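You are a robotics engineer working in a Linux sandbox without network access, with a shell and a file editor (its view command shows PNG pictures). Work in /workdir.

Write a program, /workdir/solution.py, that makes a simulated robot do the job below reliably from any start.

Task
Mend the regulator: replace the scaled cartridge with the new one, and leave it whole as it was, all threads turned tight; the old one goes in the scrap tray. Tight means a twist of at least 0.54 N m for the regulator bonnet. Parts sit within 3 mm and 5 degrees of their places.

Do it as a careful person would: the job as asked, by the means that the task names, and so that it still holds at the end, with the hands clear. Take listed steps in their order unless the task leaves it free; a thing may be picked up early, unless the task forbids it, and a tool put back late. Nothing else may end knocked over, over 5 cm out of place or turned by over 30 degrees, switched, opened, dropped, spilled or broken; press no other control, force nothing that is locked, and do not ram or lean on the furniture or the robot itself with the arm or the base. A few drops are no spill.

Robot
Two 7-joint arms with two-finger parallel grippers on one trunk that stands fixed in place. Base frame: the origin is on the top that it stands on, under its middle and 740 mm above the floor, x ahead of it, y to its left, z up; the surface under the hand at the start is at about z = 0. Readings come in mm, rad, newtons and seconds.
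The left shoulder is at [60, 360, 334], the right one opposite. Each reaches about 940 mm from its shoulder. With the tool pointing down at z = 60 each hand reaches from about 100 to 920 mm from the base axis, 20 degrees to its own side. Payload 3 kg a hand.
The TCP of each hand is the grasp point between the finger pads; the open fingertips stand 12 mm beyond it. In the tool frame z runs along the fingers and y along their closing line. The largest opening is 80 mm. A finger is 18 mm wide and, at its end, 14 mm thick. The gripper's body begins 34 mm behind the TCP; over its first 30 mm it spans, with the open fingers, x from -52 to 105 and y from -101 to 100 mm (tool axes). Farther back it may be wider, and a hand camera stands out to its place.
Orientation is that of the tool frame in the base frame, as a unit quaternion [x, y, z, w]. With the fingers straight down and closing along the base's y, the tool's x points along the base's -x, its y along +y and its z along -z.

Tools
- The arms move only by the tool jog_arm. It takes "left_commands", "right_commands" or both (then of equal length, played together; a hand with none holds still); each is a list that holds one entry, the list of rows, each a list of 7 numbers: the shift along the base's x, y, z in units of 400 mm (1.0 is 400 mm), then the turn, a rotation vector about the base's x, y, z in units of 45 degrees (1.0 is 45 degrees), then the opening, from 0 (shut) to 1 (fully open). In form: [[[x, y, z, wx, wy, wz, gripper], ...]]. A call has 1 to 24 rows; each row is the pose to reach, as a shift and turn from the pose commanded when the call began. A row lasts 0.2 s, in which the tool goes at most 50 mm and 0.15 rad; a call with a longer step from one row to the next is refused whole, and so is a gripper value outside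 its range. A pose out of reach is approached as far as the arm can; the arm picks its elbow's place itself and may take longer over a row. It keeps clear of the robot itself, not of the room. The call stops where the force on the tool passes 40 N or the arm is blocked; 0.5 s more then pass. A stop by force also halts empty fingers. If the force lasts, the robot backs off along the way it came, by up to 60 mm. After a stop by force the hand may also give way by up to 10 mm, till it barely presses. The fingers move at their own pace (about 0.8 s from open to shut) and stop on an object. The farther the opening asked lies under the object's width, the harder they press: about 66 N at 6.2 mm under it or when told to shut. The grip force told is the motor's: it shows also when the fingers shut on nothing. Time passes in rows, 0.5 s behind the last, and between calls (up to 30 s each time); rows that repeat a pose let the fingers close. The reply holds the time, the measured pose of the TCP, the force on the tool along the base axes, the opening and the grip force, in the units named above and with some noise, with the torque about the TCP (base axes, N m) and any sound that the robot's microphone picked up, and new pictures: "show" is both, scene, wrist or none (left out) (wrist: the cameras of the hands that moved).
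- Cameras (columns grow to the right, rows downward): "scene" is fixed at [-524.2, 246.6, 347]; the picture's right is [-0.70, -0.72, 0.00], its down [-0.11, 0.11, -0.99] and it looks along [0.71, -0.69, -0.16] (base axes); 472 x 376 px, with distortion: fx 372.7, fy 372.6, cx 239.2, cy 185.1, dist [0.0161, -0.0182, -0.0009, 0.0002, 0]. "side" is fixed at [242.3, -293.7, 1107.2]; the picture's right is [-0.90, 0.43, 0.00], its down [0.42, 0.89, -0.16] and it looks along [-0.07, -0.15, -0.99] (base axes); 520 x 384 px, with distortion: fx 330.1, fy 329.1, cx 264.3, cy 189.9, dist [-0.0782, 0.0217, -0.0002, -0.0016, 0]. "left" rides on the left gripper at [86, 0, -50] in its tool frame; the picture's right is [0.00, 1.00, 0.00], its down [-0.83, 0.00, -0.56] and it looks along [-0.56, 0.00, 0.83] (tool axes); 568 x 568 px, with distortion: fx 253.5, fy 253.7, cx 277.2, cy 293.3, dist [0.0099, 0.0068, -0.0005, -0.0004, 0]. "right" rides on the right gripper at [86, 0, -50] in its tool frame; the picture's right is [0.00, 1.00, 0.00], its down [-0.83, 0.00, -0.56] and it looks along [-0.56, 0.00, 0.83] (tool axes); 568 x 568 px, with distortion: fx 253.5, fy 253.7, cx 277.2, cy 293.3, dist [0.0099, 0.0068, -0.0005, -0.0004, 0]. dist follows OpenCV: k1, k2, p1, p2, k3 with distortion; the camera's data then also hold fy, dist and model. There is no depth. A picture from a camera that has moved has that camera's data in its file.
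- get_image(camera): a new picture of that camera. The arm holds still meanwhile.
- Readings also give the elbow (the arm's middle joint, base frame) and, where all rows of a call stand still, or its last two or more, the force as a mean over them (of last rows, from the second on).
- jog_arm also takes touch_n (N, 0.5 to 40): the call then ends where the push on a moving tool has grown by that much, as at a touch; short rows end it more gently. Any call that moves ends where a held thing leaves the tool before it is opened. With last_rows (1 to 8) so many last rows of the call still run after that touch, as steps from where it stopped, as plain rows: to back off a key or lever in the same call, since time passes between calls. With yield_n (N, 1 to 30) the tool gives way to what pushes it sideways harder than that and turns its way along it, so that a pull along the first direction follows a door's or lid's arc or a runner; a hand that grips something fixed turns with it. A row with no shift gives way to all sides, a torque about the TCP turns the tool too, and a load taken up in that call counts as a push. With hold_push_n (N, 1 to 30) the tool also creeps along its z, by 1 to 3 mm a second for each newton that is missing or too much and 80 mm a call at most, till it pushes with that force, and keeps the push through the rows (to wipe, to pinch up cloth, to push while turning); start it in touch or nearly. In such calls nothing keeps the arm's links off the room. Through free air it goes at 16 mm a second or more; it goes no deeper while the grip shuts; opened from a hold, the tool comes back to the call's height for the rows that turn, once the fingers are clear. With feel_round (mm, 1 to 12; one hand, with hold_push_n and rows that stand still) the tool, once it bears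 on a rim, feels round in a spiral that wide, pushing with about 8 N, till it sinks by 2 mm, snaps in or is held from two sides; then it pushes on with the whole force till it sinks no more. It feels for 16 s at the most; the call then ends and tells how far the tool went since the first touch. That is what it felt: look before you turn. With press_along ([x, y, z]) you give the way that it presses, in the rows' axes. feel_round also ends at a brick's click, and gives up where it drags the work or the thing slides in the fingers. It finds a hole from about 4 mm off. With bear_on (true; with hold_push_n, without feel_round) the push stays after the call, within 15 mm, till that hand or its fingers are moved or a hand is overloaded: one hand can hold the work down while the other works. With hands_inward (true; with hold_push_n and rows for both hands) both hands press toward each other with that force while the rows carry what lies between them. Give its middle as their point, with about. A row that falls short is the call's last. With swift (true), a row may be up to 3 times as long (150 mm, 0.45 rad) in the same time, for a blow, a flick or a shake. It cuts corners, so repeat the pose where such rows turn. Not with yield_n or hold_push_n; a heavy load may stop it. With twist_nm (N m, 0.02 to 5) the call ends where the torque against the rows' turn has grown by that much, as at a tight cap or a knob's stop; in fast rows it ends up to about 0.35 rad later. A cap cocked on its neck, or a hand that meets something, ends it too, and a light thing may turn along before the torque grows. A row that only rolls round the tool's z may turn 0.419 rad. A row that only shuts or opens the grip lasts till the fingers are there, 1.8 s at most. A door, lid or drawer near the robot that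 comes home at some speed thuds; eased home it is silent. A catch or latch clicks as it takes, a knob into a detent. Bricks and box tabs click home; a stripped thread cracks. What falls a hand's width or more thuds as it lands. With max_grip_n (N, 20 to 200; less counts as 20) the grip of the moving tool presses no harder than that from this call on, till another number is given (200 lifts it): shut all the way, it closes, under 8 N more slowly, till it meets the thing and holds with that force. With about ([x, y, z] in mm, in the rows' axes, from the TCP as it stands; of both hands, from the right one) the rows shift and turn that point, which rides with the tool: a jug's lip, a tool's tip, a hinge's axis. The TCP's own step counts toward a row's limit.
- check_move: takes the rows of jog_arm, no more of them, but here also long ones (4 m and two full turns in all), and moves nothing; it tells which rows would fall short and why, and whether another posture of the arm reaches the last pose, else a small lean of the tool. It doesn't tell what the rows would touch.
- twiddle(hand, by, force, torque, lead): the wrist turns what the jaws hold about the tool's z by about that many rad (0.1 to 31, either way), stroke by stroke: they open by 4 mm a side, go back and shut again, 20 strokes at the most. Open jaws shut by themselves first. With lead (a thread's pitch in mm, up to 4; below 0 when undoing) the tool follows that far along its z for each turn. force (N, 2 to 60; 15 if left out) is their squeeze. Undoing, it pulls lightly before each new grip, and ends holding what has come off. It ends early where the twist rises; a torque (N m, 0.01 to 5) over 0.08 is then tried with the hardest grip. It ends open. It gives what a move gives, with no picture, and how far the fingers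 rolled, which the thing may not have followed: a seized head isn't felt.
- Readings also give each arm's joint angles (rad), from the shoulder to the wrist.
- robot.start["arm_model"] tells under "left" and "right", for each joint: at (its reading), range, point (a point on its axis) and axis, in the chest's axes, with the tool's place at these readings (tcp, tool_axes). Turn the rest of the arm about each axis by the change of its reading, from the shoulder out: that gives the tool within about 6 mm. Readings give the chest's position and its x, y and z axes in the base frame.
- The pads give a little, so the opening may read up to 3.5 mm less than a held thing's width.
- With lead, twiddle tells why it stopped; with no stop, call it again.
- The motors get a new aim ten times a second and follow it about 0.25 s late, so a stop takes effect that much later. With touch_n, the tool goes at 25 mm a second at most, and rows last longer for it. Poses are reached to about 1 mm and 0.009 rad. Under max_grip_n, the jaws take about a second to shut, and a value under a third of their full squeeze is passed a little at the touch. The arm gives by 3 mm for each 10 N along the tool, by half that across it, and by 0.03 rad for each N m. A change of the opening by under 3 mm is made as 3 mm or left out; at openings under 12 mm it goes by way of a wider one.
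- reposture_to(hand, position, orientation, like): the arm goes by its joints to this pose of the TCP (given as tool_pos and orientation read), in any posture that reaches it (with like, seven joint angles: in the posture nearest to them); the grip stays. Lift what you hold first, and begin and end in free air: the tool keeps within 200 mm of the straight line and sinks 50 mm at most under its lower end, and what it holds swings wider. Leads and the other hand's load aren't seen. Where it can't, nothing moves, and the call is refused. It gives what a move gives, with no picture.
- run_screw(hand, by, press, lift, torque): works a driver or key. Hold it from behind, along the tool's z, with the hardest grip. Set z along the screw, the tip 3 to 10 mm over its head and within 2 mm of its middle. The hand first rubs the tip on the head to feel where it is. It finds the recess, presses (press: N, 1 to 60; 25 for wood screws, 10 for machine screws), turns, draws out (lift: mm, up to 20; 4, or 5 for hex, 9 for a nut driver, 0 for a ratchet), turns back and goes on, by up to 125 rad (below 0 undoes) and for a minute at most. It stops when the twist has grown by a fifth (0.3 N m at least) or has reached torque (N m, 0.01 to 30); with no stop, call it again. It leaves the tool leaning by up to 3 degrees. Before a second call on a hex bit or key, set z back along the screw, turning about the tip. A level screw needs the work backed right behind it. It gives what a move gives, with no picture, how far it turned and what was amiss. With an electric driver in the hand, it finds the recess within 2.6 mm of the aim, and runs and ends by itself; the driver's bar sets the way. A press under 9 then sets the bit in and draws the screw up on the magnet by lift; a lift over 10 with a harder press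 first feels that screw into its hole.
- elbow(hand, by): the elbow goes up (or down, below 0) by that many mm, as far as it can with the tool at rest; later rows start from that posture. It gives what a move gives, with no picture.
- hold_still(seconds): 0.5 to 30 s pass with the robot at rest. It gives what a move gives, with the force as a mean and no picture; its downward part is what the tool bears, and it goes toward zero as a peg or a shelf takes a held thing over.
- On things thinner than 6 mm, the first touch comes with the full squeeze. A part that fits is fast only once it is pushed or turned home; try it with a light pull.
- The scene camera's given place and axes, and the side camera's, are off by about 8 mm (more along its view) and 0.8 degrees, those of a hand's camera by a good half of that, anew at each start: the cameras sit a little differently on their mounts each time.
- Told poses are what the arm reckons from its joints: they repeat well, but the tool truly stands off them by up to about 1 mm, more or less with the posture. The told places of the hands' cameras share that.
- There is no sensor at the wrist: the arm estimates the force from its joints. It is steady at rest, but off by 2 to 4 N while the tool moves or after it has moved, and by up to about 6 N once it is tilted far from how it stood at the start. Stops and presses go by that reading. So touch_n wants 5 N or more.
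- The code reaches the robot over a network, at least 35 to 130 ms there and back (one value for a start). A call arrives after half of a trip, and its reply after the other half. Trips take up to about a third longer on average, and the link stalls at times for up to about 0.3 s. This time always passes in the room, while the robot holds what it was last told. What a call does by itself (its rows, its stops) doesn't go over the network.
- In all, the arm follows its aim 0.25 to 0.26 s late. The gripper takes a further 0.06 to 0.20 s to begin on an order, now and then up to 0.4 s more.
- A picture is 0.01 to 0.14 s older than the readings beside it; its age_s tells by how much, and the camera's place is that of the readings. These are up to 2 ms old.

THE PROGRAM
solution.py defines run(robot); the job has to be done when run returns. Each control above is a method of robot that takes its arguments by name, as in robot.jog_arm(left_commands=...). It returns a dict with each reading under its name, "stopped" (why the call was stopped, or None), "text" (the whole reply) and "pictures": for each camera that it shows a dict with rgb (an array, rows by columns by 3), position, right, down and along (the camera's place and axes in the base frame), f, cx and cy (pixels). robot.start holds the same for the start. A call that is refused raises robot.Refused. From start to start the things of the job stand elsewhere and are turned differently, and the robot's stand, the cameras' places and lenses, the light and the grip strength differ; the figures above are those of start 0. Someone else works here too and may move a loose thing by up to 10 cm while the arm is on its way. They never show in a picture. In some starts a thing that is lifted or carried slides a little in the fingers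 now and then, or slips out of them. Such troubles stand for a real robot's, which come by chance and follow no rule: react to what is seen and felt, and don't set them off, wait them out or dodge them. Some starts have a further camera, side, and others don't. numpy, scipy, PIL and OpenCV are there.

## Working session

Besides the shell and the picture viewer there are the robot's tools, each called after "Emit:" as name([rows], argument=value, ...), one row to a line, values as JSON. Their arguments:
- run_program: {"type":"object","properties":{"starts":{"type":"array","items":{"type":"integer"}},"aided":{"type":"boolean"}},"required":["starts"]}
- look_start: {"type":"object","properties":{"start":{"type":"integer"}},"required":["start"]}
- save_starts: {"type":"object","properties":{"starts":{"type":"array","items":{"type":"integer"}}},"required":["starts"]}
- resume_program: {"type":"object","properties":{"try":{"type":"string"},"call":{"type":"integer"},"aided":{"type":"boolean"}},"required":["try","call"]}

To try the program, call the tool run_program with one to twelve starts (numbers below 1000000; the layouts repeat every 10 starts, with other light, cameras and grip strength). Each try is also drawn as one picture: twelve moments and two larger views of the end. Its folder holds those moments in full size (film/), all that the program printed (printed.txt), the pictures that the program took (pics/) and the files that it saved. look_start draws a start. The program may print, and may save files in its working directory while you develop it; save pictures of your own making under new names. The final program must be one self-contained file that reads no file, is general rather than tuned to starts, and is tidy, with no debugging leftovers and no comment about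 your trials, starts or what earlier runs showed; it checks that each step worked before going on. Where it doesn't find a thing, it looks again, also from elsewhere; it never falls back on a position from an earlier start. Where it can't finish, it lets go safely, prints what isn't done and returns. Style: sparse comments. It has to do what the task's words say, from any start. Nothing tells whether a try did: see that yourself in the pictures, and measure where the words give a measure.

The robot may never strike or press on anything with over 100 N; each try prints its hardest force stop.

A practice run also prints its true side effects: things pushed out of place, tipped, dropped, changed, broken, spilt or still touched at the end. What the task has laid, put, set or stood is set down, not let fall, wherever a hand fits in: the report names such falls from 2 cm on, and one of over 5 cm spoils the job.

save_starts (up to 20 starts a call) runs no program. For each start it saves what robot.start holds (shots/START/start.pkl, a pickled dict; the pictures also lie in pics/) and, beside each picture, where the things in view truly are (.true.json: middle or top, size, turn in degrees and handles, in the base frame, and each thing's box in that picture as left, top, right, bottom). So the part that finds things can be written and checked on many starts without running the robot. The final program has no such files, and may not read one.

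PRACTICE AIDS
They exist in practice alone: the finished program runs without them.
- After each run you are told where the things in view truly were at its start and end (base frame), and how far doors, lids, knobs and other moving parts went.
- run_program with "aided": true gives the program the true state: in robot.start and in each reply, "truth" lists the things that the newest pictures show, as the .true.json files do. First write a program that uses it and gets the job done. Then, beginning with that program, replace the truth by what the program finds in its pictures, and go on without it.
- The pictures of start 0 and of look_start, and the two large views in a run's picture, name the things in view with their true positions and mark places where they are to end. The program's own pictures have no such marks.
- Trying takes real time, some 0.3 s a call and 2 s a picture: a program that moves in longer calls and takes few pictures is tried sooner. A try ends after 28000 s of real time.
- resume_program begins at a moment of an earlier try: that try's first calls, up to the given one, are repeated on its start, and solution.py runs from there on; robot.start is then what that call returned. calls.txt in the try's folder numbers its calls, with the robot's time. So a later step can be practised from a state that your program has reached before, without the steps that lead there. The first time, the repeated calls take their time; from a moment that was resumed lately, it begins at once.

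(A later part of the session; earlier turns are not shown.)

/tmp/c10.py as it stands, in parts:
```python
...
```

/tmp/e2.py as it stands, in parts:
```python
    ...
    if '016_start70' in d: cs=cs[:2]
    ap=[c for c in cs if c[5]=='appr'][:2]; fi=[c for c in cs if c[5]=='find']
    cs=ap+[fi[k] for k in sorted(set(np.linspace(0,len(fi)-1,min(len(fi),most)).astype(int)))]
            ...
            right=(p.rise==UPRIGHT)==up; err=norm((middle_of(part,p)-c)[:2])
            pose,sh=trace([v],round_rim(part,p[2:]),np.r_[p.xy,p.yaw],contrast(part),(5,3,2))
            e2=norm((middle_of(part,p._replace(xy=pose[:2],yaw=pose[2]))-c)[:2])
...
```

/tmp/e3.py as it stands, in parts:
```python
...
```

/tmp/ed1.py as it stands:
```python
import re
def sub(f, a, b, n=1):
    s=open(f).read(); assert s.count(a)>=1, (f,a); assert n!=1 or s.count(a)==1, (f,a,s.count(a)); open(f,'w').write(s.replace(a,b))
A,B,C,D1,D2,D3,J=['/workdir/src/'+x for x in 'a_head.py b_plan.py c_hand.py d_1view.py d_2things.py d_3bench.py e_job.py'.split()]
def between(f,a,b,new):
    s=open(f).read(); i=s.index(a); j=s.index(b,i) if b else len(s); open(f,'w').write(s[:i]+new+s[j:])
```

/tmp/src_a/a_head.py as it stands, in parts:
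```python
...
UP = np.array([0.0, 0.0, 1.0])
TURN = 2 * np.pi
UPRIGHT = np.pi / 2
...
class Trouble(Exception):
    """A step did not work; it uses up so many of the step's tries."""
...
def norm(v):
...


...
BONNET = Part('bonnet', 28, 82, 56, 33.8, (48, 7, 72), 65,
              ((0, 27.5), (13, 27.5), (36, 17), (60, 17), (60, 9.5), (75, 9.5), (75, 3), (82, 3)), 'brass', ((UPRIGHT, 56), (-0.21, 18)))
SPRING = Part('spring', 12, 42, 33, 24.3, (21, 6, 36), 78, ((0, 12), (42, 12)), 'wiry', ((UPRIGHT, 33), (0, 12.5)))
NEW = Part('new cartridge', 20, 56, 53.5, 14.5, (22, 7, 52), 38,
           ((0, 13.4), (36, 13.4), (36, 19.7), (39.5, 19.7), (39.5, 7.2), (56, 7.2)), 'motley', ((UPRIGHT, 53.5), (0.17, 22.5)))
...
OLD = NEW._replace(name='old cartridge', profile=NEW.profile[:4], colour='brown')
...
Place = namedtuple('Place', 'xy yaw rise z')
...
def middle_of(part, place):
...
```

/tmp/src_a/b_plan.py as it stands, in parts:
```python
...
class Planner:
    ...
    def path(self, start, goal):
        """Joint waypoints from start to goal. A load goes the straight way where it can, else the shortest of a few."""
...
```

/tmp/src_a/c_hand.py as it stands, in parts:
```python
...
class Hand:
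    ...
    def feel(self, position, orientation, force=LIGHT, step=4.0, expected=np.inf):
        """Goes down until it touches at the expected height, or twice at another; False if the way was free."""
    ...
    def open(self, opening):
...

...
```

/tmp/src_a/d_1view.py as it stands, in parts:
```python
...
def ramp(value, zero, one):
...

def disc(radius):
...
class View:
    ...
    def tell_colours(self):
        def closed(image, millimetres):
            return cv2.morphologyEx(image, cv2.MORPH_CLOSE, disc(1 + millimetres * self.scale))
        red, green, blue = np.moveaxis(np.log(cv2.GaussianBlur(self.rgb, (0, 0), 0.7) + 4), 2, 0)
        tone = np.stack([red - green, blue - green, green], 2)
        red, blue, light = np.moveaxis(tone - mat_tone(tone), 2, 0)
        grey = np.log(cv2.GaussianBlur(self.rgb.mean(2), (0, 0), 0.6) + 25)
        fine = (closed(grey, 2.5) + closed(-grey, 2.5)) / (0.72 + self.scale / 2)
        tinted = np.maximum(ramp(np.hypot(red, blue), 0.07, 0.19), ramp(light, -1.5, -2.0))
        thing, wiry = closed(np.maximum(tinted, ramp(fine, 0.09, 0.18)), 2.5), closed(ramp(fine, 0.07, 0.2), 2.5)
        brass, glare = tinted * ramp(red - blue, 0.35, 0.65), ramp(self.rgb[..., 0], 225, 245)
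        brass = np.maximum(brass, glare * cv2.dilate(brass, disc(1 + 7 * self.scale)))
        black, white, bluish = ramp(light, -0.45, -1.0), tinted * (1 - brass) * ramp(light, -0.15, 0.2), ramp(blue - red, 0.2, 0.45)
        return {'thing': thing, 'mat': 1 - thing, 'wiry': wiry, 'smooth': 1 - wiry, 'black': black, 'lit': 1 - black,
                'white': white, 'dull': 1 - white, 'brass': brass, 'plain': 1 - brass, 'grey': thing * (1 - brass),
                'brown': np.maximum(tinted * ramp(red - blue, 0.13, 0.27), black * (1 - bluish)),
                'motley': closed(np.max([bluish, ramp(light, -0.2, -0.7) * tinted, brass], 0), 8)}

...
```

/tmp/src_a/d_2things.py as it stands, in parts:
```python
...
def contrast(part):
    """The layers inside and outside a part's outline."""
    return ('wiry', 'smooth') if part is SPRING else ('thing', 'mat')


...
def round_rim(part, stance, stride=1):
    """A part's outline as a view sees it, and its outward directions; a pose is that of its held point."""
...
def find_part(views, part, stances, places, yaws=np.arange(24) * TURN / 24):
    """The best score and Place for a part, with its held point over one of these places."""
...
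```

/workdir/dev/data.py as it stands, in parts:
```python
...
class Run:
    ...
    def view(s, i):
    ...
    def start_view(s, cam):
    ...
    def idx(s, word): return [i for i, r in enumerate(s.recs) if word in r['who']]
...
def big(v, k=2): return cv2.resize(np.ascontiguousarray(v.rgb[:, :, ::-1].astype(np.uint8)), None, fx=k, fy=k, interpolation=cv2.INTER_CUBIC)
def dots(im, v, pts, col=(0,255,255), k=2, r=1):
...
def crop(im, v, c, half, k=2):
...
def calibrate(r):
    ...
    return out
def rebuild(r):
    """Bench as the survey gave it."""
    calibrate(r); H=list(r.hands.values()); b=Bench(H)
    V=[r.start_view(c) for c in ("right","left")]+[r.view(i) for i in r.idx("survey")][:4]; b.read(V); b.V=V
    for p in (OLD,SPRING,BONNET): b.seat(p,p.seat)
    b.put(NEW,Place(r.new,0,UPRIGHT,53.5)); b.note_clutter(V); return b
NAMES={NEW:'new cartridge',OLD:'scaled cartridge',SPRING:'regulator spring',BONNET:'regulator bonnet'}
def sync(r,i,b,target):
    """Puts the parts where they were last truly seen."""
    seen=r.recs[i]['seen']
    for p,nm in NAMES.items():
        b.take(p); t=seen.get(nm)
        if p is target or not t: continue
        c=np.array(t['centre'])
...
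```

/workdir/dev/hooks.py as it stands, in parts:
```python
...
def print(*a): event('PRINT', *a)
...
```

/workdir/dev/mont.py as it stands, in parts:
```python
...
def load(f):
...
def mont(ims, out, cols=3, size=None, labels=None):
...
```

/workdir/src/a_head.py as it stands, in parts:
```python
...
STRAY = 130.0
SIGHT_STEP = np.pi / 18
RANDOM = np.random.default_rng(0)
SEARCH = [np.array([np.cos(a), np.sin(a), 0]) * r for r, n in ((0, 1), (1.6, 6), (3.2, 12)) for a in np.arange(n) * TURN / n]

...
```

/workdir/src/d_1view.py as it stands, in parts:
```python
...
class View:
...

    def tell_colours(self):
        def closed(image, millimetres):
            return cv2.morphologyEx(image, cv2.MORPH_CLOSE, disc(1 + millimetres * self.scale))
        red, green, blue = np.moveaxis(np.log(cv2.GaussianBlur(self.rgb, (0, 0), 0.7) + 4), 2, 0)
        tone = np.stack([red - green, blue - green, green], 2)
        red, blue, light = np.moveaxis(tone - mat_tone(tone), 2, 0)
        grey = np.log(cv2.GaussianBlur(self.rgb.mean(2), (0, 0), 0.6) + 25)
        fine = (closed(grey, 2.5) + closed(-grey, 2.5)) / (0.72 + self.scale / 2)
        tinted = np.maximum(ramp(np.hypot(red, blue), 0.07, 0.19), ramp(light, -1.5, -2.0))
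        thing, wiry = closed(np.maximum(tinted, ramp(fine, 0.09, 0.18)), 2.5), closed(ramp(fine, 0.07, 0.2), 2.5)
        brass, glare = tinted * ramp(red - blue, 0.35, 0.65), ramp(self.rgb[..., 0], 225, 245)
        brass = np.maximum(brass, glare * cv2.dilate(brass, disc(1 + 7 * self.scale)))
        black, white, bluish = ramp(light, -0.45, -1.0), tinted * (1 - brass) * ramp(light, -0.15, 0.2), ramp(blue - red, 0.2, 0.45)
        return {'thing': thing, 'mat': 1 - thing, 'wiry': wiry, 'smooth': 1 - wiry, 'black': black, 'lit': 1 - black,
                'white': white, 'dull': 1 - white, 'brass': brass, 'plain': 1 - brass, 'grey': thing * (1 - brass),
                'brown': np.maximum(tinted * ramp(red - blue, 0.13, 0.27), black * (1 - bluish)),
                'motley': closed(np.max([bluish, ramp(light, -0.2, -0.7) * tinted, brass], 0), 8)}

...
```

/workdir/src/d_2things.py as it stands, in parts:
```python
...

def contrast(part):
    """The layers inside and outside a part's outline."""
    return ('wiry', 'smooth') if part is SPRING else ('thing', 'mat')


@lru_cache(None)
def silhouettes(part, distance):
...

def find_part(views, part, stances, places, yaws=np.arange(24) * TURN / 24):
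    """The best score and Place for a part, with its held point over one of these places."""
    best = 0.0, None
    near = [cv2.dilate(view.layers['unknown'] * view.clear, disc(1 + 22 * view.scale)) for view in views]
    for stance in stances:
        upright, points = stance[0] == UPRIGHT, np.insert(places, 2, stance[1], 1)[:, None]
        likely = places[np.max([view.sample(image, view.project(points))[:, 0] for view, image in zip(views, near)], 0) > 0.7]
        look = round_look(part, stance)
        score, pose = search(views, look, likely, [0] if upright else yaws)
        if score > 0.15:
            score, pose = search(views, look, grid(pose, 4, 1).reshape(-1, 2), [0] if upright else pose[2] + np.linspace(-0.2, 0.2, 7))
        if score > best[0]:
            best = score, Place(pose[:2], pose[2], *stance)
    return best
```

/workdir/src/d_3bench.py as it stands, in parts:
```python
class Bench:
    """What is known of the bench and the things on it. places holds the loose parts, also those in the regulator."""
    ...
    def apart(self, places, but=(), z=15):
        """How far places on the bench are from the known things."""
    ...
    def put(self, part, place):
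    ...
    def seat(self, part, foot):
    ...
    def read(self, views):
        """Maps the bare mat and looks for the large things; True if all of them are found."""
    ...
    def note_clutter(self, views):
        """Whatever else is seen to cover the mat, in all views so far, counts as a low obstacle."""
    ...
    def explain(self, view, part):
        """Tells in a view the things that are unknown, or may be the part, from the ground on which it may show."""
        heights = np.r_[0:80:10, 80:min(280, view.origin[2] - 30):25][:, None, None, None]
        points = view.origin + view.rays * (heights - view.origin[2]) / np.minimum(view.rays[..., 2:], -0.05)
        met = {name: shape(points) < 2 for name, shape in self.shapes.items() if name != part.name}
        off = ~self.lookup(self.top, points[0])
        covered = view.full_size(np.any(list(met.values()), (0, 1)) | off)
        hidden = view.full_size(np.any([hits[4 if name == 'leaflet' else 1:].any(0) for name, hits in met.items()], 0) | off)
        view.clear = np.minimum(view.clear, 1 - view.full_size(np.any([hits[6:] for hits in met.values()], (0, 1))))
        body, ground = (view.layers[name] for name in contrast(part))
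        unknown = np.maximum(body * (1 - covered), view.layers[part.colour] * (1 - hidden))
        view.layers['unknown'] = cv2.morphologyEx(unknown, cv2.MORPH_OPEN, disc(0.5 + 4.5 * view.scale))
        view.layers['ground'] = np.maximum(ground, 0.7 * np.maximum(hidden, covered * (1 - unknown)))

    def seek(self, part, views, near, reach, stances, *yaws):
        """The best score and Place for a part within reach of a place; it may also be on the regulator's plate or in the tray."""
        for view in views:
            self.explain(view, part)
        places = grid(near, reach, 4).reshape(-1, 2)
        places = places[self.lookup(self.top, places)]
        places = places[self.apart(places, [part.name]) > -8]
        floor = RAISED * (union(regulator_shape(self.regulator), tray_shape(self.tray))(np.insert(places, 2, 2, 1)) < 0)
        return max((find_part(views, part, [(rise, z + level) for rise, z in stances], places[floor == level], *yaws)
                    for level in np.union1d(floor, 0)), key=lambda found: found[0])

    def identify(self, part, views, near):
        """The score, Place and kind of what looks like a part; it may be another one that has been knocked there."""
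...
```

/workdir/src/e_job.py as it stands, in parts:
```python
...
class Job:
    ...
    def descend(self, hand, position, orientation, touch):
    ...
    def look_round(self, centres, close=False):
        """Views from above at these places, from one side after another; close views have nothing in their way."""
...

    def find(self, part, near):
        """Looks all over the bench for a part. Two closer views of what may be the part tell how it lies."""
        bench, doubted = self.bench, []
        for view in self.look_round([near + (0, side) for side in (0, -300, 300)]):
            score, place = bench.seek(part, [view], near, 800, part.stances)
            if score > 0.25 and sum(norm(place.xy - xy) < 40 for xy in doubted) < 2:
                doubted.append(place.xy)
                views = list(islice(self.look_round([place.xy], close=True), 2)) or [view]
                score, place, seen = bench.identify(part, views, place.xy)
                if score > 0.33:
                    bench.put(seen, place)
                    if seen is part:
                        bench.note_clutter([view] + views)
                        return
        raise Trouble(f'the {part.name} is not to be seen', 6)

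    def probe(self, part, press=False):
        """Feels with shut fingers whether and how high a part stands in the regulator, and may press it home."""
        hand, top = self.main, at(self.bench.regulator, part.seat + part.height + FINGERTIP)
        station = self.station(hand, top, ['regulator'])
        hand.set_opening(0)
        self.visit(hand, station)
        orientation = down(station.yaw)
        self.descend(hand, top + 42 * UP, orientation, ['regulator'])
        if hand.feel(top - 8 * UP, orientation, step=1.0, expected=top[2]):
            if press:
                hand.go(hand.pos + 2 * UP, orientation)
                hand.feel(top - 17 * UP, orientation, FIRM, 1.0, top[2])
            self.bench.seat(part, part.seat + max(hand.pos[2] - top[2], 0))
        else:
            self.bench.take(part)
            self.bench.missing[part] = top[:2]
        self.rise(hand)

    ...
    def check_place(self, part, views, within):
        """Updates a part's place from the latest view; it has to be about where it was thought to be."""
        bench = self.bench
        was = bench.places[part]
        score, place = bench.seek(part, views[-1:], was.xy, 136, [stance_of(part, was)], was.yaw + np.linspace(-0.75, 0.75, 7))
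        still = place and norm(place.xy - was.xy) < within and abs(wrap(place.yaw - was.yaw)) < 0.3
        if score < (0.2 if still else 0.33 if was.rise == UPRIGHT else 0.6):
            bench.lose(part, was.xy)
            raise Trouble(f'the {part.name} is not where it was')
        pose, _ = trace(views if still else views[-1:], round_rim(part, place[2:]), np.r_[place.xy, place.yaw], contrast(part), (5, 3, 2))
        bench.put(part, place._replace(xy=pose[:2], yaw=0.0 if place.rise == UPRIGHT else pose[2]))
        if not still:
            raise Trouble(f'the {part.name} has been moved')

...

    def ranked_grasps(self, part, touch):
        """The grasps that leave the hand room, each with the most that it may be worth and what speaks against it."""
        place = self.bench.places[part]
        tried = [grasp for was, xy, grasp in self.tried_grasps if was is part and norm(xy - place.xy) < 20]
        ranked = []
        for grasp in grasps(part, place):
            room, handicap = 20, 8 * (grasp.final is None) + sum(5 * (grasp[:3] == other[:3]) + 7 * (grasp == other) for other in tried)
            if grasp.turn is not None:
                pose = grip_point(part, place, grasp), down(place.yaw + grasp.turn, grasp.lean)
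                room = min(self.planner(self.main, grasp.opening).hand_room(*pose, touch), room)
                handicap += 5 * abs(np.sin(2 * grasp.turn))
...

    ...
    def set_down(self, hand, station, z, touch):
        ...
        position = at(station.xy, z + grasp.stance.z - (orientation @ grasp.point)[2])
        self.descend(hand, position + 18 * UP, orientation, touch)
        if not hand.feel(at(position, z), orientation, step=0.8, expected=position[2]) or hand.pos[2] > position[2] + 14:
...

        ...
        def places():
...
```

```bash
cd /workdir; ls runs/016_start65 | head -40; grep -n '^ *70\b' runs/016_start65/calls.txt | cut -c1-600; grep -h 'set_down>feel' runs/016_*/log.txt | grep -v '^!!' | sed -E 's/ +/ /g' | awk '{print $1,$3,$5,$6,$7,$10,$11,$12,$16,$17}' | head -70; grep -l 'passed its limit' runs/01[3-6]*/log.txt
```

```text
calls.txt
film
film.png
log.txt
p00.pkl
p01.pkl
p02.pkl
p03.pkl
p04.pkl
p05.pkl
p06.pkl
p07.pkl
p08.pkl
p09.pkl
p10.pkl
p11.pkl
p12.pkl
p13.pkl
p14.pkl
p15.pkl
p16.pkl
p17.pkl
pics
printed.txt
solution.py
70:70 180.1 s jog_arm
69 l [368.2, 136.3, 56.8] [0.9, -0.7, 0.1] 34.0 
70 l [368.1, 136.4, 56.6] [2.8, 0.3, 0.3] 34.0 STOP
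87 l [255.9, 72.4, 33.1] [2.5, -1.0, 1.3] 24.8 
88 l [256.0, 72.5, 33.0] [2.3, -0.7, 2.6] 24.8 STOP
156 r [25.5, -628.6, 26.6] [-1.7, -1.4, -1.2] 26.4 
157 r [24.9, -629.2, 26.0] [-1.5, -1.6, -0.4] 26.4 STOP
70 l [431.5, 264.2, 57.0] [-2.1, -2.6, -0.6] 34.0 
71 l [431.4, 264.1, 57.3] [-0.5, -2.6, -1.6] 34.0 STOP
87 l [239.9, 71.9, 34.5] [-0.6, -1.3, -0.3] 25.0 
88 l [240.0, 72.0, 33.8] [-1.8, -1.9, 1.0] 25.0 STOP
112 r [115.7, -668.6, 58.3] [1.0, 0.6, 0.5] 14.8 
113 r [115.7, -668.8, 57.6] [0.8, 0.8, 1.3] 14.8 STOP
68 l [240.1, 7.8, 56.5] [2.2, -2.1, -1.0] 33.9 
69 l [240.0, 7.9, 56.4] [1.3, -2.2, -1.4] 33.9 STOP
85 l [191.6, -119.5, 33.7] [2.0, -1.5, 0.8] 25.2 
86 l [192.0, -120.2, 33.4] [2.1, -1.5, 1.1] 25.2 STOP
111 r [80.4, -700.0, 58.7] [-0.7, 0.8, 0.0] 14.5 
112 r [80.5, -700.2, 57.2] [0.7, 1.1, 1.1] 14.5 STOP
70 l [288.0, -199.9, 56.9] [0.1, 0.7, -1.0] 33.9 
71 l [287.9, -199.8, 56.7] [0.2, 0.3, -0.4] 33.9 STOP
87 l [415.7, 504.4, 33.8] [0.2, 0.4, 0.6] 25.0 
88 l [415.7, 504.3, 33.0] [-0.1, 0.2, -0.1] 25.0 STOP
108 l [120.0, -107.7, 57.9] [-1.6, 0.5, 0.7] 14.8 
109 l [119.8, -107.8, 57.3] [-0.6, 1.0, 1.1] 14.8 STOP
68 l [271.8, 88.0, 56.9] [1.4, -0.9, -1.2] 33.8 
69 l [271.6, 88.2, 56.9] [0.3, -0.4, -1.7] 33.8 STOP
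85 l [176.4, -152.5, 33.3] [1.3, -0.7, 1.1] 24.4 
86 l [176.5, -152.4, 32.7] [1.3, -0.9, 1.4] 24.4 STOP
108 r [156.3, -635.6, 58.7] [-2.2, 0.3, -3.2] 14.6 
109 r [156.0, -635.1, 57.7] [1.2, 0.1, -1.4] 14.6 STOP
70 r [240.1, -71.8, 57.1] [-0.6, 0.0, -1.2] 34.0 STOP
86 r [176.0, 152.2, 33.6] [-0.3, -0.4, 1.3] 25.1 
87 r [176.2, 152.5, 32.5] [-0.5, 0.9, 1.7] 25.1 STOP
109 l [74.9, -143.1, 60.4] [-1.7, 0.0, 0.5] 14.7 
110 l [74.8, -143.1, 59.2] [-1.3, -0.2, 0.2] 14.7 STOP
70 r [240.0, -55.9, 57.0] [-0.8, 0.7, -1.6] 34.0 
71 r [239.9, -56.0, 57.3] [0.5, 0.9, -1.9] 34.0 STOP
86 r [287.7, 344.5, 33.6] [-0.9, -0.5, 0.6] 24.3 
87 r [288.5, 344.5, 32.7] [-0.8, 1.3, 1.5] 24.3 STOP
110 l [68.0, -172.2, 61.1] [-0.8, 0.7, -0.5] 14.6 
111 l [67.9, -172.3, 60.0] [-1.3, 0.9, 0.4] 14.6 STOP
105 l [287.8, 56.3, 56.7] [-1.8, -0.1, -1.2] 34.3 
106 l [288.0, 56.6, 56.3] [1.0, 4.2, 7.8] 34.3 STOP
121 l [319.9, -216.2, 34.3] [-1.0, -0.2, -0.8] 24.8 
122 l [320.3, -216.2, 33.6] [-1.2, -1.4, 0.1] 24.8 STOP
146 l [368.5, -55.6, 53.4] [-0.5, -1.5, -0.6] 14.7 
147 l [368.6, -56.0, 53.2] [-0.8, -1.1, 1.3] 14.7 STOP
163 l [355.3, 272.4, 59.0] [-0.9, -0.1, -1.1] 14.7 
164 l [355.3, 272.4, 58.0] [-1.5, -0.4, 0.4] 14.7 STOP
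71 l [223.9, -7.8, 57.2] [0.3, 0.6, -2.4] 33.8 
72 l [224.1, -8.0, 57.1] [-0.8, 0.7, -1.1] 33.8 STOP
89 l [432.0, 311.5, 34.5] [-0.2, 0.6, 0.0] 24.6 
90 l [432.1, 311.6, 34.4] [-0.5, 0.5, 0.6] 24.6 STOP
110 r [67.9, -676.0, 60.5] [-2.1, -1.4, -2.1] 14.5 
111 r [67.8, -676.2, 60.0] [-1.6, -1.2, -1.8] 14.5 STOP
68 l [271.6, 56.1, 56.8] [-0.6, 1.2, -1.9] 33.9 
69 l [271.7, 56.1, 56.7] [-0.7, 0.0, 2.2] 33.9 STOP
87 l [415.8, 232.2, 33.9] [0.0, -0.2, 1.3] 24.3 
88 l [415.8, 232.2, 33.2] [-0.3, -0.9, 2.0] 24.3 STOP
114 r [-3.4, -604.2, 60.5] [-0.6, 0.8, 3.1] 14.4 
115 r [-3.7, -604.1, 59.6] [-0.5, -1.9, 4.1] 14.7 STOP
69 l [367.7, 136.7, 57.4] [-1.8, 1.0, -2.7] 33.8 STOP
86 l [256.1, 71.9, 33.9] [-2.1, -0.2, 0.4] 25.2 
87 l [256.1, 72.1, 33.9] [-1.9, 0.4, -0.9] 25.2 STOP
112 r [35.7, -608.1, 60.0] [0.8, -0.6, 1.8] 14.3 
113 r [35.5, -608.1, 59.6] [0.7, -0.8, 2.4] 14.3 STOP
69 l [431.8, 264.0, 57.1] [1.7, 0.6, -0.3] 33.9 
70 l [431.9, 263.9, 57.1] [0.8, 1.0, 1.0] 33.9 STOP
86 l [240.3, 71.8, 34.0] [-0.9, 1.6, -1.2] 24.4 
87 l [239.9, 71.8, 32.9] [-1.4, 1.4, -1.5] 24.4 STOP
runs/013_start25/log.txt
runs/013_start42/log.txt
runs/013_start44/log.txt
runs/014_start25/log.txt
runs/014_start40/log.txt
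runs/014_start57/log.txt
runs/015_start43/log.txt
runs/016_start65/log.txt
```

```bash
cd /workdir; grep -H 'passed its limit' runs/01[3-6]*/log.txt | cut -c6-150; cat /tmp/o1; ls -la /tmp/s_*.pkl
```

```text
013_start25/log.txt:!! 70 et_off>park>set_down>feel stopped in row 14 (right hand): the force on the tool passed its limit at 58 N (the readings 
013_start42/log.txt:!! 86 ng_out>park>set_down>feel stopped in row 15 (left hand): the force on the tool passed its limit at 40 N (the readings a
013_start44/log.txt:!! 178 screw_on>fit>feel stopped in row 2 (right hand): the force on the tool passed its limit at 58 N (the readings are from
014_start25/log.txt:!! 89 ng_out>park>set_down>feel stopped in row 3 (right hand): the force on the tool passed its limit at 40 N (the readings a
014_start40/log.txt:!! 88 ng_out>park>set_down>feel stopped in row 3 (left hand): the force on the tool passed its limit at 40 N (the readings ar
014_start57/log.txt:!! 140 scrap_old>set_down>feel stopped in row 4 (left hand): the force on the tool passed its limit at 40 N (the readings are
014_start57/log.txt:!! 141 set_down>release>open_for stopped in row 1 (left hand): the force on the tool passed its limit at 40 N (the readings a
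015_start43/log.txt:!! 151 scrap_old>set_down>feel stopped in row 3 (right hand): the force on the tool passed its limit at 40 N (the readings ar
016_start65/log.txt:!! 70 et_off>park>set_down>feel stopped in row 23 (right hand): the force on the tool passed its limit at 40 N (the readings 
-rw-r--r-- 1 agent agent 32130 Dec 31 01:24 /tmp/s_016.pkl
-rw-r--r-- 1 agent agent 32230 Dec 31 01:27 /tmp/s_a.pkl
```

```bash
cd /workdir; python3 /tmp/e3.py /tmp/s_016.pkl /tmp/s_a.pkl; cat /tmp/bash_jobs.1000/1a31bf3c5353/stderr
cat > /tmp/p2.py <<'EOF'
exec(open('/tmp/ed1.py').read())
sub(J,"self.descend(hand, position + 18 * UP, orientation, touch)","self.descend(hand, position + 24 * UP, orientation, touch)")
sub(J,"if hand.feel(top - 8 * UP, orientation, step=1.0, expected=top[2]):","if hand.feel(top - 8 * UP, orientation, step=1.2, expected=top[2]):")
EOF
python3 /tmp/p2.py
cp -r src /tmp/src_b; cd /tmp/src_b; python3 - <<'EOF'
exec(open('/tmp/ed1.py').read())
D2,D3='/tmp/src_b/d_2things.py','/tmp/src_b/d_3bench.py'
sub(D2,"return ('wiry', 'smooth') if part is SPRING else ('thing', 'mat')","return 'thing', 'mat'")
sub(D3,"        unknown = np.maximum(body * (1 - covered)","        body = cv2.morphologyEx(body, cv2.MORPH_CLOSE, disc(1 + 9 * view.scale))\n        unknown = np.maximum(body * (1 - covered)")
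EOF
export OMP_NUM_THREADS=1 OPENBLAS_NUM_THREADS=1; cd /workdir; SRC=/tmp/src_b timeout 570 python3 /tmp/e2.py spring /tmp/s_b.pkl; python3 /tmp/e3.py /tmp/s_b.pkl
```

```text
/tmp/s_016.pkl
   appr U 59 score [0.   0.31 0.59 0.8  0.96] right 0.69 err [ 0.84  2.02 33.71]
   appr L 9 score [0.52 0.55 0.57 0.83 0.91] right 1.00 err [0.73 4.59 6.27]
   find U 25 score [0.  0.  0.  0.3 0.8] right 0.44 err [1.86 4.79 7.71]
   find L 38 score [0.   0.43 0.57 0.73 0.92] right 0.74 err [1.65 3.14 5.87]
   false 70 [0.17 0.31 0.39 0.42 0.55] t 1.1
/tmp/s_a.pkl
   appr U 59 score [0.   0.31 0.59 0.8  0.96] right 0.71 err [ 0.86  2.01 33.71]
   appr L 9 score [0.52 0.55 0.57 0.83 0.91] right 1.00 err [0.73 4.59 6.27]
   find U 25 score [0.   0.   0.24 0.39 0.85] right 0.56 err [1.85 4.7  7.71]
   find L 38 score [0.   0.43 0.59 0.73 0.92] right 0.74 err [1.65 3.14 5.87]
   false 70 [0.17 0.31 0.39 0.42 0.55] t 1.1

real	10m44.349s
user	9m46.361s
sys	0m4.621sTraceback (most recent call last):
  File "/tmp/e3.py", line 4, in <module>
    R=pickle.load(open(f,'rb')); print(f)
                  ~~~~^^^^^^^^
FileNotFoundError: [Errno 2] No such file or directory: '/tmp/s_b.pkl'
```

```bash
cd /workdir; python3 - <<'EOF'
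s=open('dev/data.py').read()
a=s.index('def rebuild'); b=s.index('NAMES=')
s=s[:a]+'''def rebuild(r):
    """Bench as the survey gave it."""
    H=list(r.hands.values()); b=Bench(H); f='/tmp/cache_'+r.d.split('/')[-1]+'.pkl'; keys='bare seen top regulator tray leaflet'.split()
    V=[r.start_view(c) for c in ("right","left")]+[r.view(i) for i in r.idx("survey")][:4]; b.V=V
    if os.path.exists(f):
        c=pickle.load(open(f,'rb'))
        for h,m in zip(H,c['mount']): h.mount=m
        for k in keys: setattr(b,k,c[k])
    else:
        calibrate(r); b.read(V); pickle.dump({'mount':[h.mount for h in H],**{k:getattr(b,k) for k in keys}},open(f,'wb'))
    for p in (OLD,SPRING,BONNET): b.seat(p,p.seat)
    b.put(NEW,Place(r.new,0,UPRIGHT,53.5)); b.note_clutter(V); return b
'''+s[b:]
open('dev/data.py','w').write(s)
EOF
cat > /tmp/e0.py <<'EOF'
import sys; sys.path.insert(0,'/workdir/dev')
from data import *
cv2.setNumThreads(1)
for d in sorted(glob.glob('/workdir/runs/01[3-6]_*'))[int(sys.argv[1])::2]: rebuild(Run(d,8))
EOF
export OMP_NUM_THREADS=1 OPENBLAS_NUM_THREADS=1; time (python3 /tmp/e0.py 0 & python3 /tmp/e0.py 1; wait)
python3 - <<'EOF'
import pickle,numpy as np
R=pickle.load(open('/tmp/s_a.pkl','rb'))
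for k,v in R.items():
    if v['vis']>.9 and v['s']<0.4: print(k,v['kind'],'U' if v['up'] else 'L','%.2f'%v['s'],v['c'])
for k,v in R.items():
    if v['f']>0.3: print('F',k,'%.2f'%v['f'],np.round(v['fp'][0]),'%.1f'%v['fp'][2])
EOF
```

```text
('013_start43', 15) find U 0.26 [416. 504.  21.]
('013_start45', 11) appr U 0.31 [192. 136.  21.]
('014_start52', 9) appr U 0.25 [ 193. -120.   21.]
('014_start54', 11) find U 0.00 [416. 312.  21.]
('014_start54', 43) find U 0.00 [416. 312.  21.]
('014_start59', 13) find U 0.00 [416. 232.  21.]
('015_start42', 9) find U 0.22 [ 260. -168.   27.]
('015_start42', 15) find U 0.34 [ 260. -168.   27.]
('015_start42', 22) find U 0.24 [ 260. -168.   27.]
('015_start44', 39) find L 0.37 [ 420. -398.   13.]
('015_start45', 20) find U 0.10 [192. 137.  21.]
('015_start49', 7) find L 0.00 [647. 227.  13.]
('015_start49', 20) find L 0.06 [647. 227.  13.]
('015_start54', 25) find U 0.00 [266. -45.  27.]
('015_start54', 35) find U 0.39 [266. -47.  27.]
('015_start54', 44) find U 0.31 [266. -47.  27.]
('016_start60', 16) appr U 0.35 [256.   72.5  21. ]
('016_start61', 11) appr U 0.29 [240.  72.  21.]
('016_start62', 11) appr U 0.39 [ 192.  -120.2   21. ]
('016_start64', 11) appr U 0.00 [ 176.5 -152.4   21. ]
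('016_start64', 12) find U 0.24 [ 176.5 -152.4   21. ]
('016_start64', 13) find U 0.40 [ 176.5 -152.4   21. ]
('016_start64', 14) find U 0.30 [ 176.5 -152.4   21. ]
('016_start67', 15) appr U 0.00 [368.6 -56.   21. ]
('016_start67', 16) appr U 0.00 [368.6 -56.   21. ]
('016_start68', 14) appr U 0.31 [371. 236.  21.]
F ('013_start40', 13) 0.43 [ 208. -193.] 0.0
F ('013_start43', 8) 0.42 [460.  70.] 0.0
F ('014_start25', 23) 0.38 [253. 170.] 0.0
F ('014_start25', 44) 0.41 [253. 177.] 0.0
F ('014_start43', 13) 0.34 [258.  54.] 0.0
F ('014_start54', 32) 0.31 [ 257. -182.] 0.0
F ('015_start25', 9) 0.37 [264. 181.] 0.0
F ('015_start25', 15) 0.37 [365.  98.] 0.0
F ('015_start25', 20) 0.39 [359. 122.] 0.0
F ('015_start25', 26) 0.35 [363. 124.] 0.0
F ('015_start41', 22) 0.38 [ 102. -684.] 0.0
F ('015_start42', 9) 0.40 [360.  85.] 0.0
F ('015_start42', 15) 0.52 [368. 103.] 0.0
F ('015_start42', 22) 0.51 [356.  86.] 0.0
F ('015_start43', 34) 0.55 [229. 116.] 1.6
F ('015_start45', 8) 0.34 [259. 152.] 0.0
F ('015_start47', 14) 0.33 [315.  19.] 0.0
F ('015_start48', 9) 0.38 [ 204. -171.] 0.0
real	4m2.610s
user	7m2.531s
sys	0m6.245s
```

```bash
cd /workdir; export OMP_NUM_THREADS=1 OPENBLAS_NUM_THREADS=1; cat > /tmp/e4.py <<'EOF'
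import sys; sys.path.insert(0,'/workdir/dev')
from data import *
R=pickle.load(open('/tmp/s_a.pkl','rb')); ims=[]
keys=[('013_start43',15),('013_start45',11),('014_start52',9),('014_start54',11),('014_start59',13),('015_start42',9),('015_start44',39),('015_start45',20),('015_start49',7),('015_start54',25),('016_start60',16),('016_start61',11),('016_start64',11),('016_start68',14),('016_start68',17),('016_start65',12)]
for k in keys:
    if k not in R: continue
    r=Run('/workdir/runs/'+k[0],45); rebuild(r); v=r.view(k[1]); c=R[k]['c']
    z=max(2,int(round(2.2/(v.focal[0]/norm(c-v.origin)))))
    ims.append(crop(big(v,z),v,c,80,z))
    for l in ('wiry','thing'): ims.append(crop(cv2.cvtColor(cv2.resize(np.uint8(v.layers[l]*255),None,fx=z,fy=z),cv2.COLOR_GRAY2BGR),v,c,80,z))
mont(ims,'/workdir/view/a.png',9)
EOF
(SRC=/tmp/src_b python3 /tmp/e2.py spring /tmp/s_b.pkl >/tmp/o1 2>&1 &) ; python3 /tmp/e4.py
```

```text
(no output)
```

View /workdir/view/a.png

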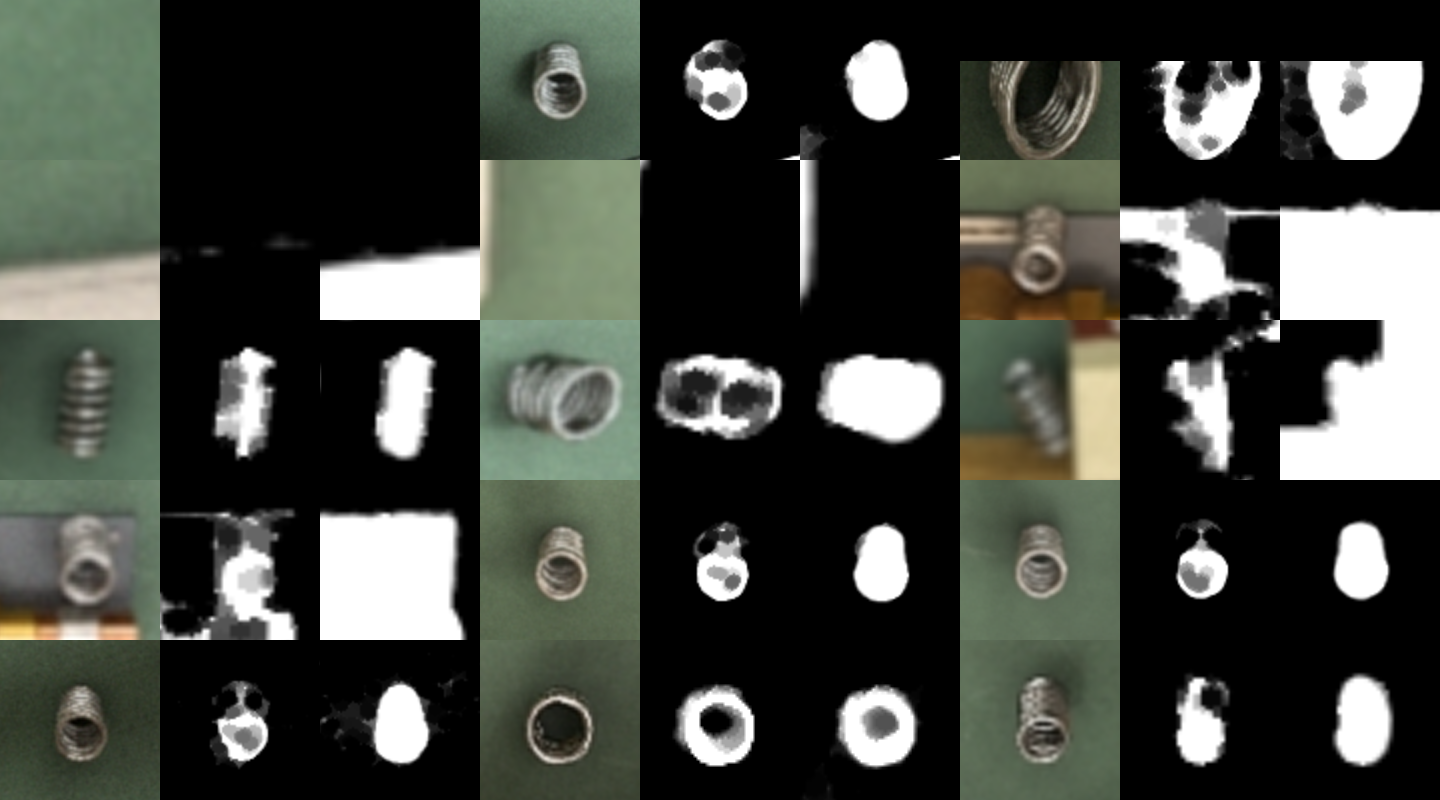

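```bash
cd /workdir; export OMP_NUM_THREADS=1 OPENBLAS_NUM_THREADS=1; rm -rf /tmp/src_c; cp -r /tmp/src_b /tmp/src_c; sed -i 's/closed(ramp(fine, 0.07, 0.2), 2.5)/closed(ramp(fine, 0.07, 0.2), 6)/' /tmp/src_c/d_1view.py; time SRC=/tmp/src_c python3 /tmp/e2.py spring /tmp/s_c.pkl; cat /tmp/o1;  python3 /tmp/e3.py /tmp/s_a.pkl /tmp/s_b.pkl /tmp/s_c.pkl
```

```text
/tmp/s_a.pkl
   appr U 59 score [0.   0.31 0.59 0.8  0.96] right 0.71 err [ 0.86  2.01 33.71]
   appr L 9 score [0.52 0.55 0.57 0.83 0.91] right 1.00 err [0.73 4.59 6.27]
   find U 25 score [0.   0.   0.24 0.39 0.85] right 0.56 err [1.85 4.7  7.71]
   find L 38 score [0.   0.43 0.59 0.73 0.92] right 0.74 err [1.65 3.14 5.87]
   false 70 [0.17 0.31 0.39 0.42 0.55] t 1.1
/tmp/s_b.pkl
   appr U 59 score [0.   0.62 0.71 0.84 0.99] right 0.88 err [0.82 1.96 3.55]
   appr L 9 score [0.51 0.66 0.73 0.85 0.93] right 1.00 err [0.81 3.28 7.63]
   find U 25 score [0.   0.15 0.31 0.59 0.95] right 0.64 err [ 1.68  7.52 13.58]
   find L 38 score [0.   0.51 0.56 0.78 0.92] right 0.82 err [1.41 3.08 9.63]
   false 70 [0.25 0.36 0.44 0.46 0.51] t 1.1
/tmp/s_c.pkl
   appr U 59 score [0.   0.66 0.81 0.92 0.99] right 0.88 err [0.83 1.97 3.55]
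   appr L 9 score [0.53 0.71 0.79 0.87 0.93] right 1.00 err [ 0.79  4.18 12.13]
   find U 25 score [0.   0.16 0.43 0.72 0.97] right 0.60 err [1.55 6.19 7.62]
   find L 38 score [0.   0.53 0.6  0.82 0.93] right 0.82 err [1.46 2.94 9.5 ]
   false 70 [0.32 0.44 0.5  0.52 0.57] t 1.1
real	7m7.278s
user	6m14.133s
sys	0m4.186s
```

```bash
cd /workdir; export OMP_NUM_THREADS=1 OPENBLAS_NUM_THREADS=1; cat > /tmp/e5.py <<'EOF'
import sys; sys.path.insert(0,'/workdir/dev')
from data import *
part=next(p for p in NAMES if p.name.startswith(sys.argv[1]))
R=pickle.load(open(sys.argv[2],'rb')); ims=[]
for k,x in sorted(R.items(),key=lambda kv:-kv[1]['f'])[:24]:
    r=Run('/workdir/runs/'+k[0],45); rebuild(r); v=r.view(k[1]); p=Place(*x['fp']); c=middle_of(part,p)
    z=max(2,int(round(1.8/(v.focal[0]/norm(c-v.origin))))); im=big(v,z)
    dots(im,v,round_rim(part,p[2:],3)(v,np.r_[p.xy,p.yaw])[0],k=z)
    im=crop(im,v,c,100,z); cv2.putText(im,'%s %d %.2f'%(k[0][2]+'_'+k[0][-2:],k[1],x['f']),(2,14),0,.5,(255,255,255)); ims.append(im)
mont(ims,'/workdir/view/a.png',8)
EOF
SRC=/tmp/src_c python3 /tmp/e5.py spring /tmp/s_c.pkl
```

```text
(no output)
```

View /workdir/view/a.png

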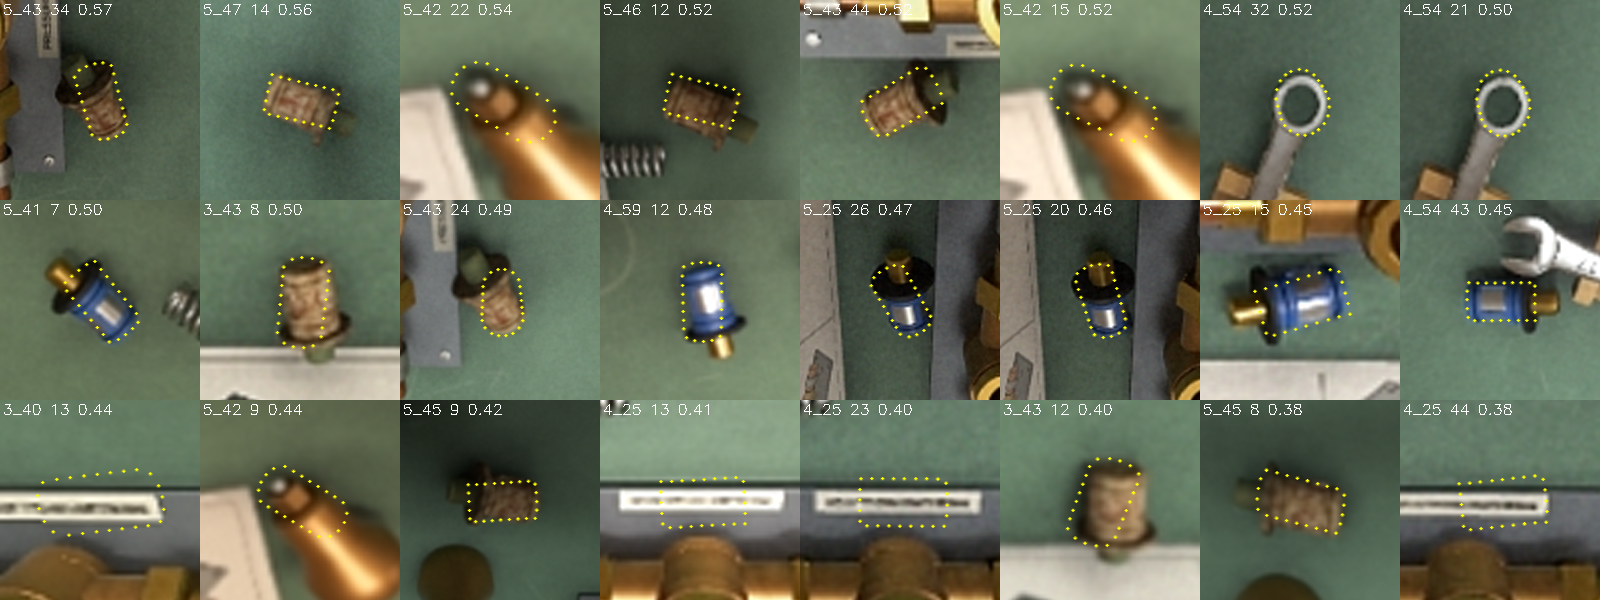

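```bash
cd /workdir; cat > /tmp/p3.py <<'EOF'
exec(open('/tmp/ed1.py').read())
between(D2,"def contrast(part):","@lru_cache","")
sub(D1,"""        def closed(image, millimetres):
            return cv2.morphologyEx(image, cv2.MORPH_CLOSE, disc(1 + millimetres * self.scale))
""","")
sub(D1,"    def tell_colours(self):\n",'''    def closed(self, image, millimetres):
        return cv2.morphologyEx(image, cv2.MORPH_CLOSE, disc(1 + millimetres * self.scale))

    def tell_colours(self):
''')
sub(D1,"fine = (closed(grey, 2.5) + closed(-grey, 2.5))","fine = (self.closed(grey, 2.5) + self.closed(-grey, 2.5))")
sub(D1,"        thing, wiry = closed(np.maximum(tinted, ramp(fine, 0.09, 0.18)), 2.5), closed(ramp(fine, 0.07, 0.2), 2.5)\n","        thing = self.closed(np.maximum(tinted, ramp(fine, 0.09, 0.18)), 2.5)\n")
sub(D1,"'wiry': wiry, 'smooth': 1 - wiry, 'black'","'wiry': self.closed(ramp(fine, 0.07, 0.2), 6), 'black'")
sub(D1,"'motley': closed(","'motley': self.closed(")
between(D3,"        body, ground = (view","        view.layers['unknown']","        unknown = np.maximum(view.closed(view.layers['thing'], 9) * (1 - covered), view.layers[part.colour] * (1 - hidden))\n")
sub(D3,"np.maximum(ground, 0.7","np.maximum(view.layers['mat'], 0.7")
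sub(J,"contrast(part), (5, 3, 2))","('thing', 'mat'), (5, 3, 2))")
sub(D3,"def seek(self, part, views, near, reach, stances, *yaws):","def seek(self, part, views, near, reach, stances, yaws=ANY_YAW, shunned=()):")
sub(D3,"        places = places[self.apart(places, [part.name]) > -8]\n","""        places = places[(self.apart(places, [part.name]) > -8) & np.all([norm(places - xy) > 40 for xy in shunned], 0)]
""")
sub(D3,"places[floor == level], *yaws)","places[floor == level], yaws)")
sub(D2,"def find_part(views, part, stances, places, yaws=np.arange(24) * TURN / 24):","def find_part(views, part, stances, places, yaws):")
sub(A,"SIGHT_STEP = np.pi / 18\n","SIGHT_STEP = np.pi / 18\nANY_YAW = np.arange(24) * TURN / 24\n")
between(J,"    def find(self, part, near):","    def probe(",'''    def find(self, part, near):
        """Looks all over the bench for a part. Two closer views of what may be the part tell how it lies."""
        bench, examined, best = self.bench, [], (0.33, None, None)
        for view in self.look_round([near + (0, side) for side in (0, -300, 300)]):
            score, place = bench.seek(part, [view], near, 800, part.stances, shunned=examined)
            if score > best[0] - 0.08:
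                examined.append(place.xy)
                views = list(islice(self.look_round([place.xy], close=True), 2)) or [view]
                score, place, seen = bench.identify(part, views, place.xy)
                if seen is not part:
                    bench.put(seen, place)
                elif place and score - 0.1 * len(self.tried_at(part, place.xy)) > best[0]:
                    best = score, place, [view] + views
            if best[0] > 0.55:
                break
        _, place, views = best
        if not place:
            raise Trouble(f'the {part.name} is not to be seen', 6)
        bench.put(part, place)
        bench.note_clutter(views)

''')
EOF
python3 /tmp/p3.py; grep -n "tried" src/e_job.py
```

```text
63:        self.tried_spots, self.tried_grasps = [], []
186:                elif place and score - 0.1 * len(self.tried_at(part, place.xy)) > best[0]:
289:        tried = [grasp for was, xy, grasp in self.tried_grasps if was is part and norm(xy - place.xy) < 20]
292:            room, handicap = 20, 8 * (grasp.final is None) + sum(5 * (grasp[:3] == other[:3]) + 7 * (grasp == other) for other in tried)
349:        self.tried_grasps.append((part, place.xy, grasp))
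378:            if len(spots) < 12 and all(norm(xy - other) > 60 for other in spots + self.tried_spots):
383:        self.tried_spots.append(station.xy)
```

```bash
cd /workdir; cat > /tmp/p4.py <<'EOF'
exec(open('/tmp/ed1.py').read())
between(J,"    def find(self, part, near):","    def probe(",'''    def find(self, part, near):
        """Looks over the bench until it is sure of a part, or else takes the likeliest; two closer views tell how it lies."""
        bench, examined, found = self.bench, [], []
        for view in self.look_round([near + (0, side) for side in (0, -300, 300)]):
            score, glimpse = bench.seek(part, [view], near, 800, part.stances, shunned=examined)
            if score < 0.25:
                continue
            views = list(islice(self.look_round([glimpse.xy], close=True), 2)) or [view]
            score, place, seen = bench.identify(part, views, glimpse.xy)
            if seen is not part:
                bench.put(seen, place)
                continue
            examined.append(glimpse.xy)
            if score > 0.33:
                found.append((score - 0.1 * len(self.tried_at(part, place.xy)), place, [view] + views))
                if found[-1][0] > 0.55:
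                    break
        if not found:
            raise Trouble(f'the {part.name} is not to be seen', 6)
        _, place, views = max(found, key=lambda entry: entry[0])
        bench.put(part, place)
        bench.note_clutter(views)

''')
sub(J,"        tried = [grasp for was, xy, grasp in self.tried_grasps if was is part and norm(xy - place.xy) < 20]\n        ranked = []\n","        tried, ranked = self.tried_at(part, place.xy), []\n")
sub(J,"    def ranked_grasps(",'''    def tried_at(self, part, xy):
        return [grasp for was, there, grasp in self.tried_grasps if was is part and norm(there - xy) < 20]

    def ranked_grasps(''')
EOF
python3 /tmp/p4.py; sed -i "s/contrast(part),(5,3,2)/(contrast(part) if 'contrast' in globals() else ('thing','mat')),(5,3,2)/" /tmp/e2.py /tmp/c10.py; sed -i 's/\[:2\]; fi=/[:1]; fi=/' /tmp/e2.py
export OMP_NUM_THREADS=1 OPENBLAS_NUM_THREADS=1; rm -rf /tmp/src_d; cp -r src /tmp/src_d
for v in 016 d; do (for p in old new bonnet; do SRC=/tmp/src_$v python3 /tmp/e2.py $p /tmp/${p}_$v.pkl 2; done > /tmp/o_$v 2>&1 &) ; done; sleep 570; ls /tmp/*_d.pkl; cat /tmp/o_d /tmp/o_016
```

```text
/tmp/bonnet_d.pkl
/tmp/new_d.pkl
Traceback (most recent call last):
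  File "/tmp/e2.py", line 23, in <module>
    s,p=b.seek(part,[v],c[:2],40,part.stances)
        ~~~~~~^^^^^^^^^^^^^^^^^^^^^^^^^^^^^^^^
  File "d_3bench", line 152, in seek
  File "d_3bench", line 152, in <genexpr>
  File "d_2things", line 146, in find_part
  File "d_1view", line 97, in sample
ValueError: need at least one array to concatenate
Traceback (most recent call last):
  File "/tmp/e2.py", line 23, in <module>
    s,p=b.seek(part,[v],c[:2],40,part.stances)
        ~~~~~~^^^^^^^^^^^^^^^^^^^^^^^^^^^^^^^^
  File "d_3bench", line 149, in seek
  File "d_3bench", line 149, in <genexpr>
  File "d_2things", line 151, in find_part
  File "d_1view", line 96, in sample
ValueError: need at least one array to concatenate
```

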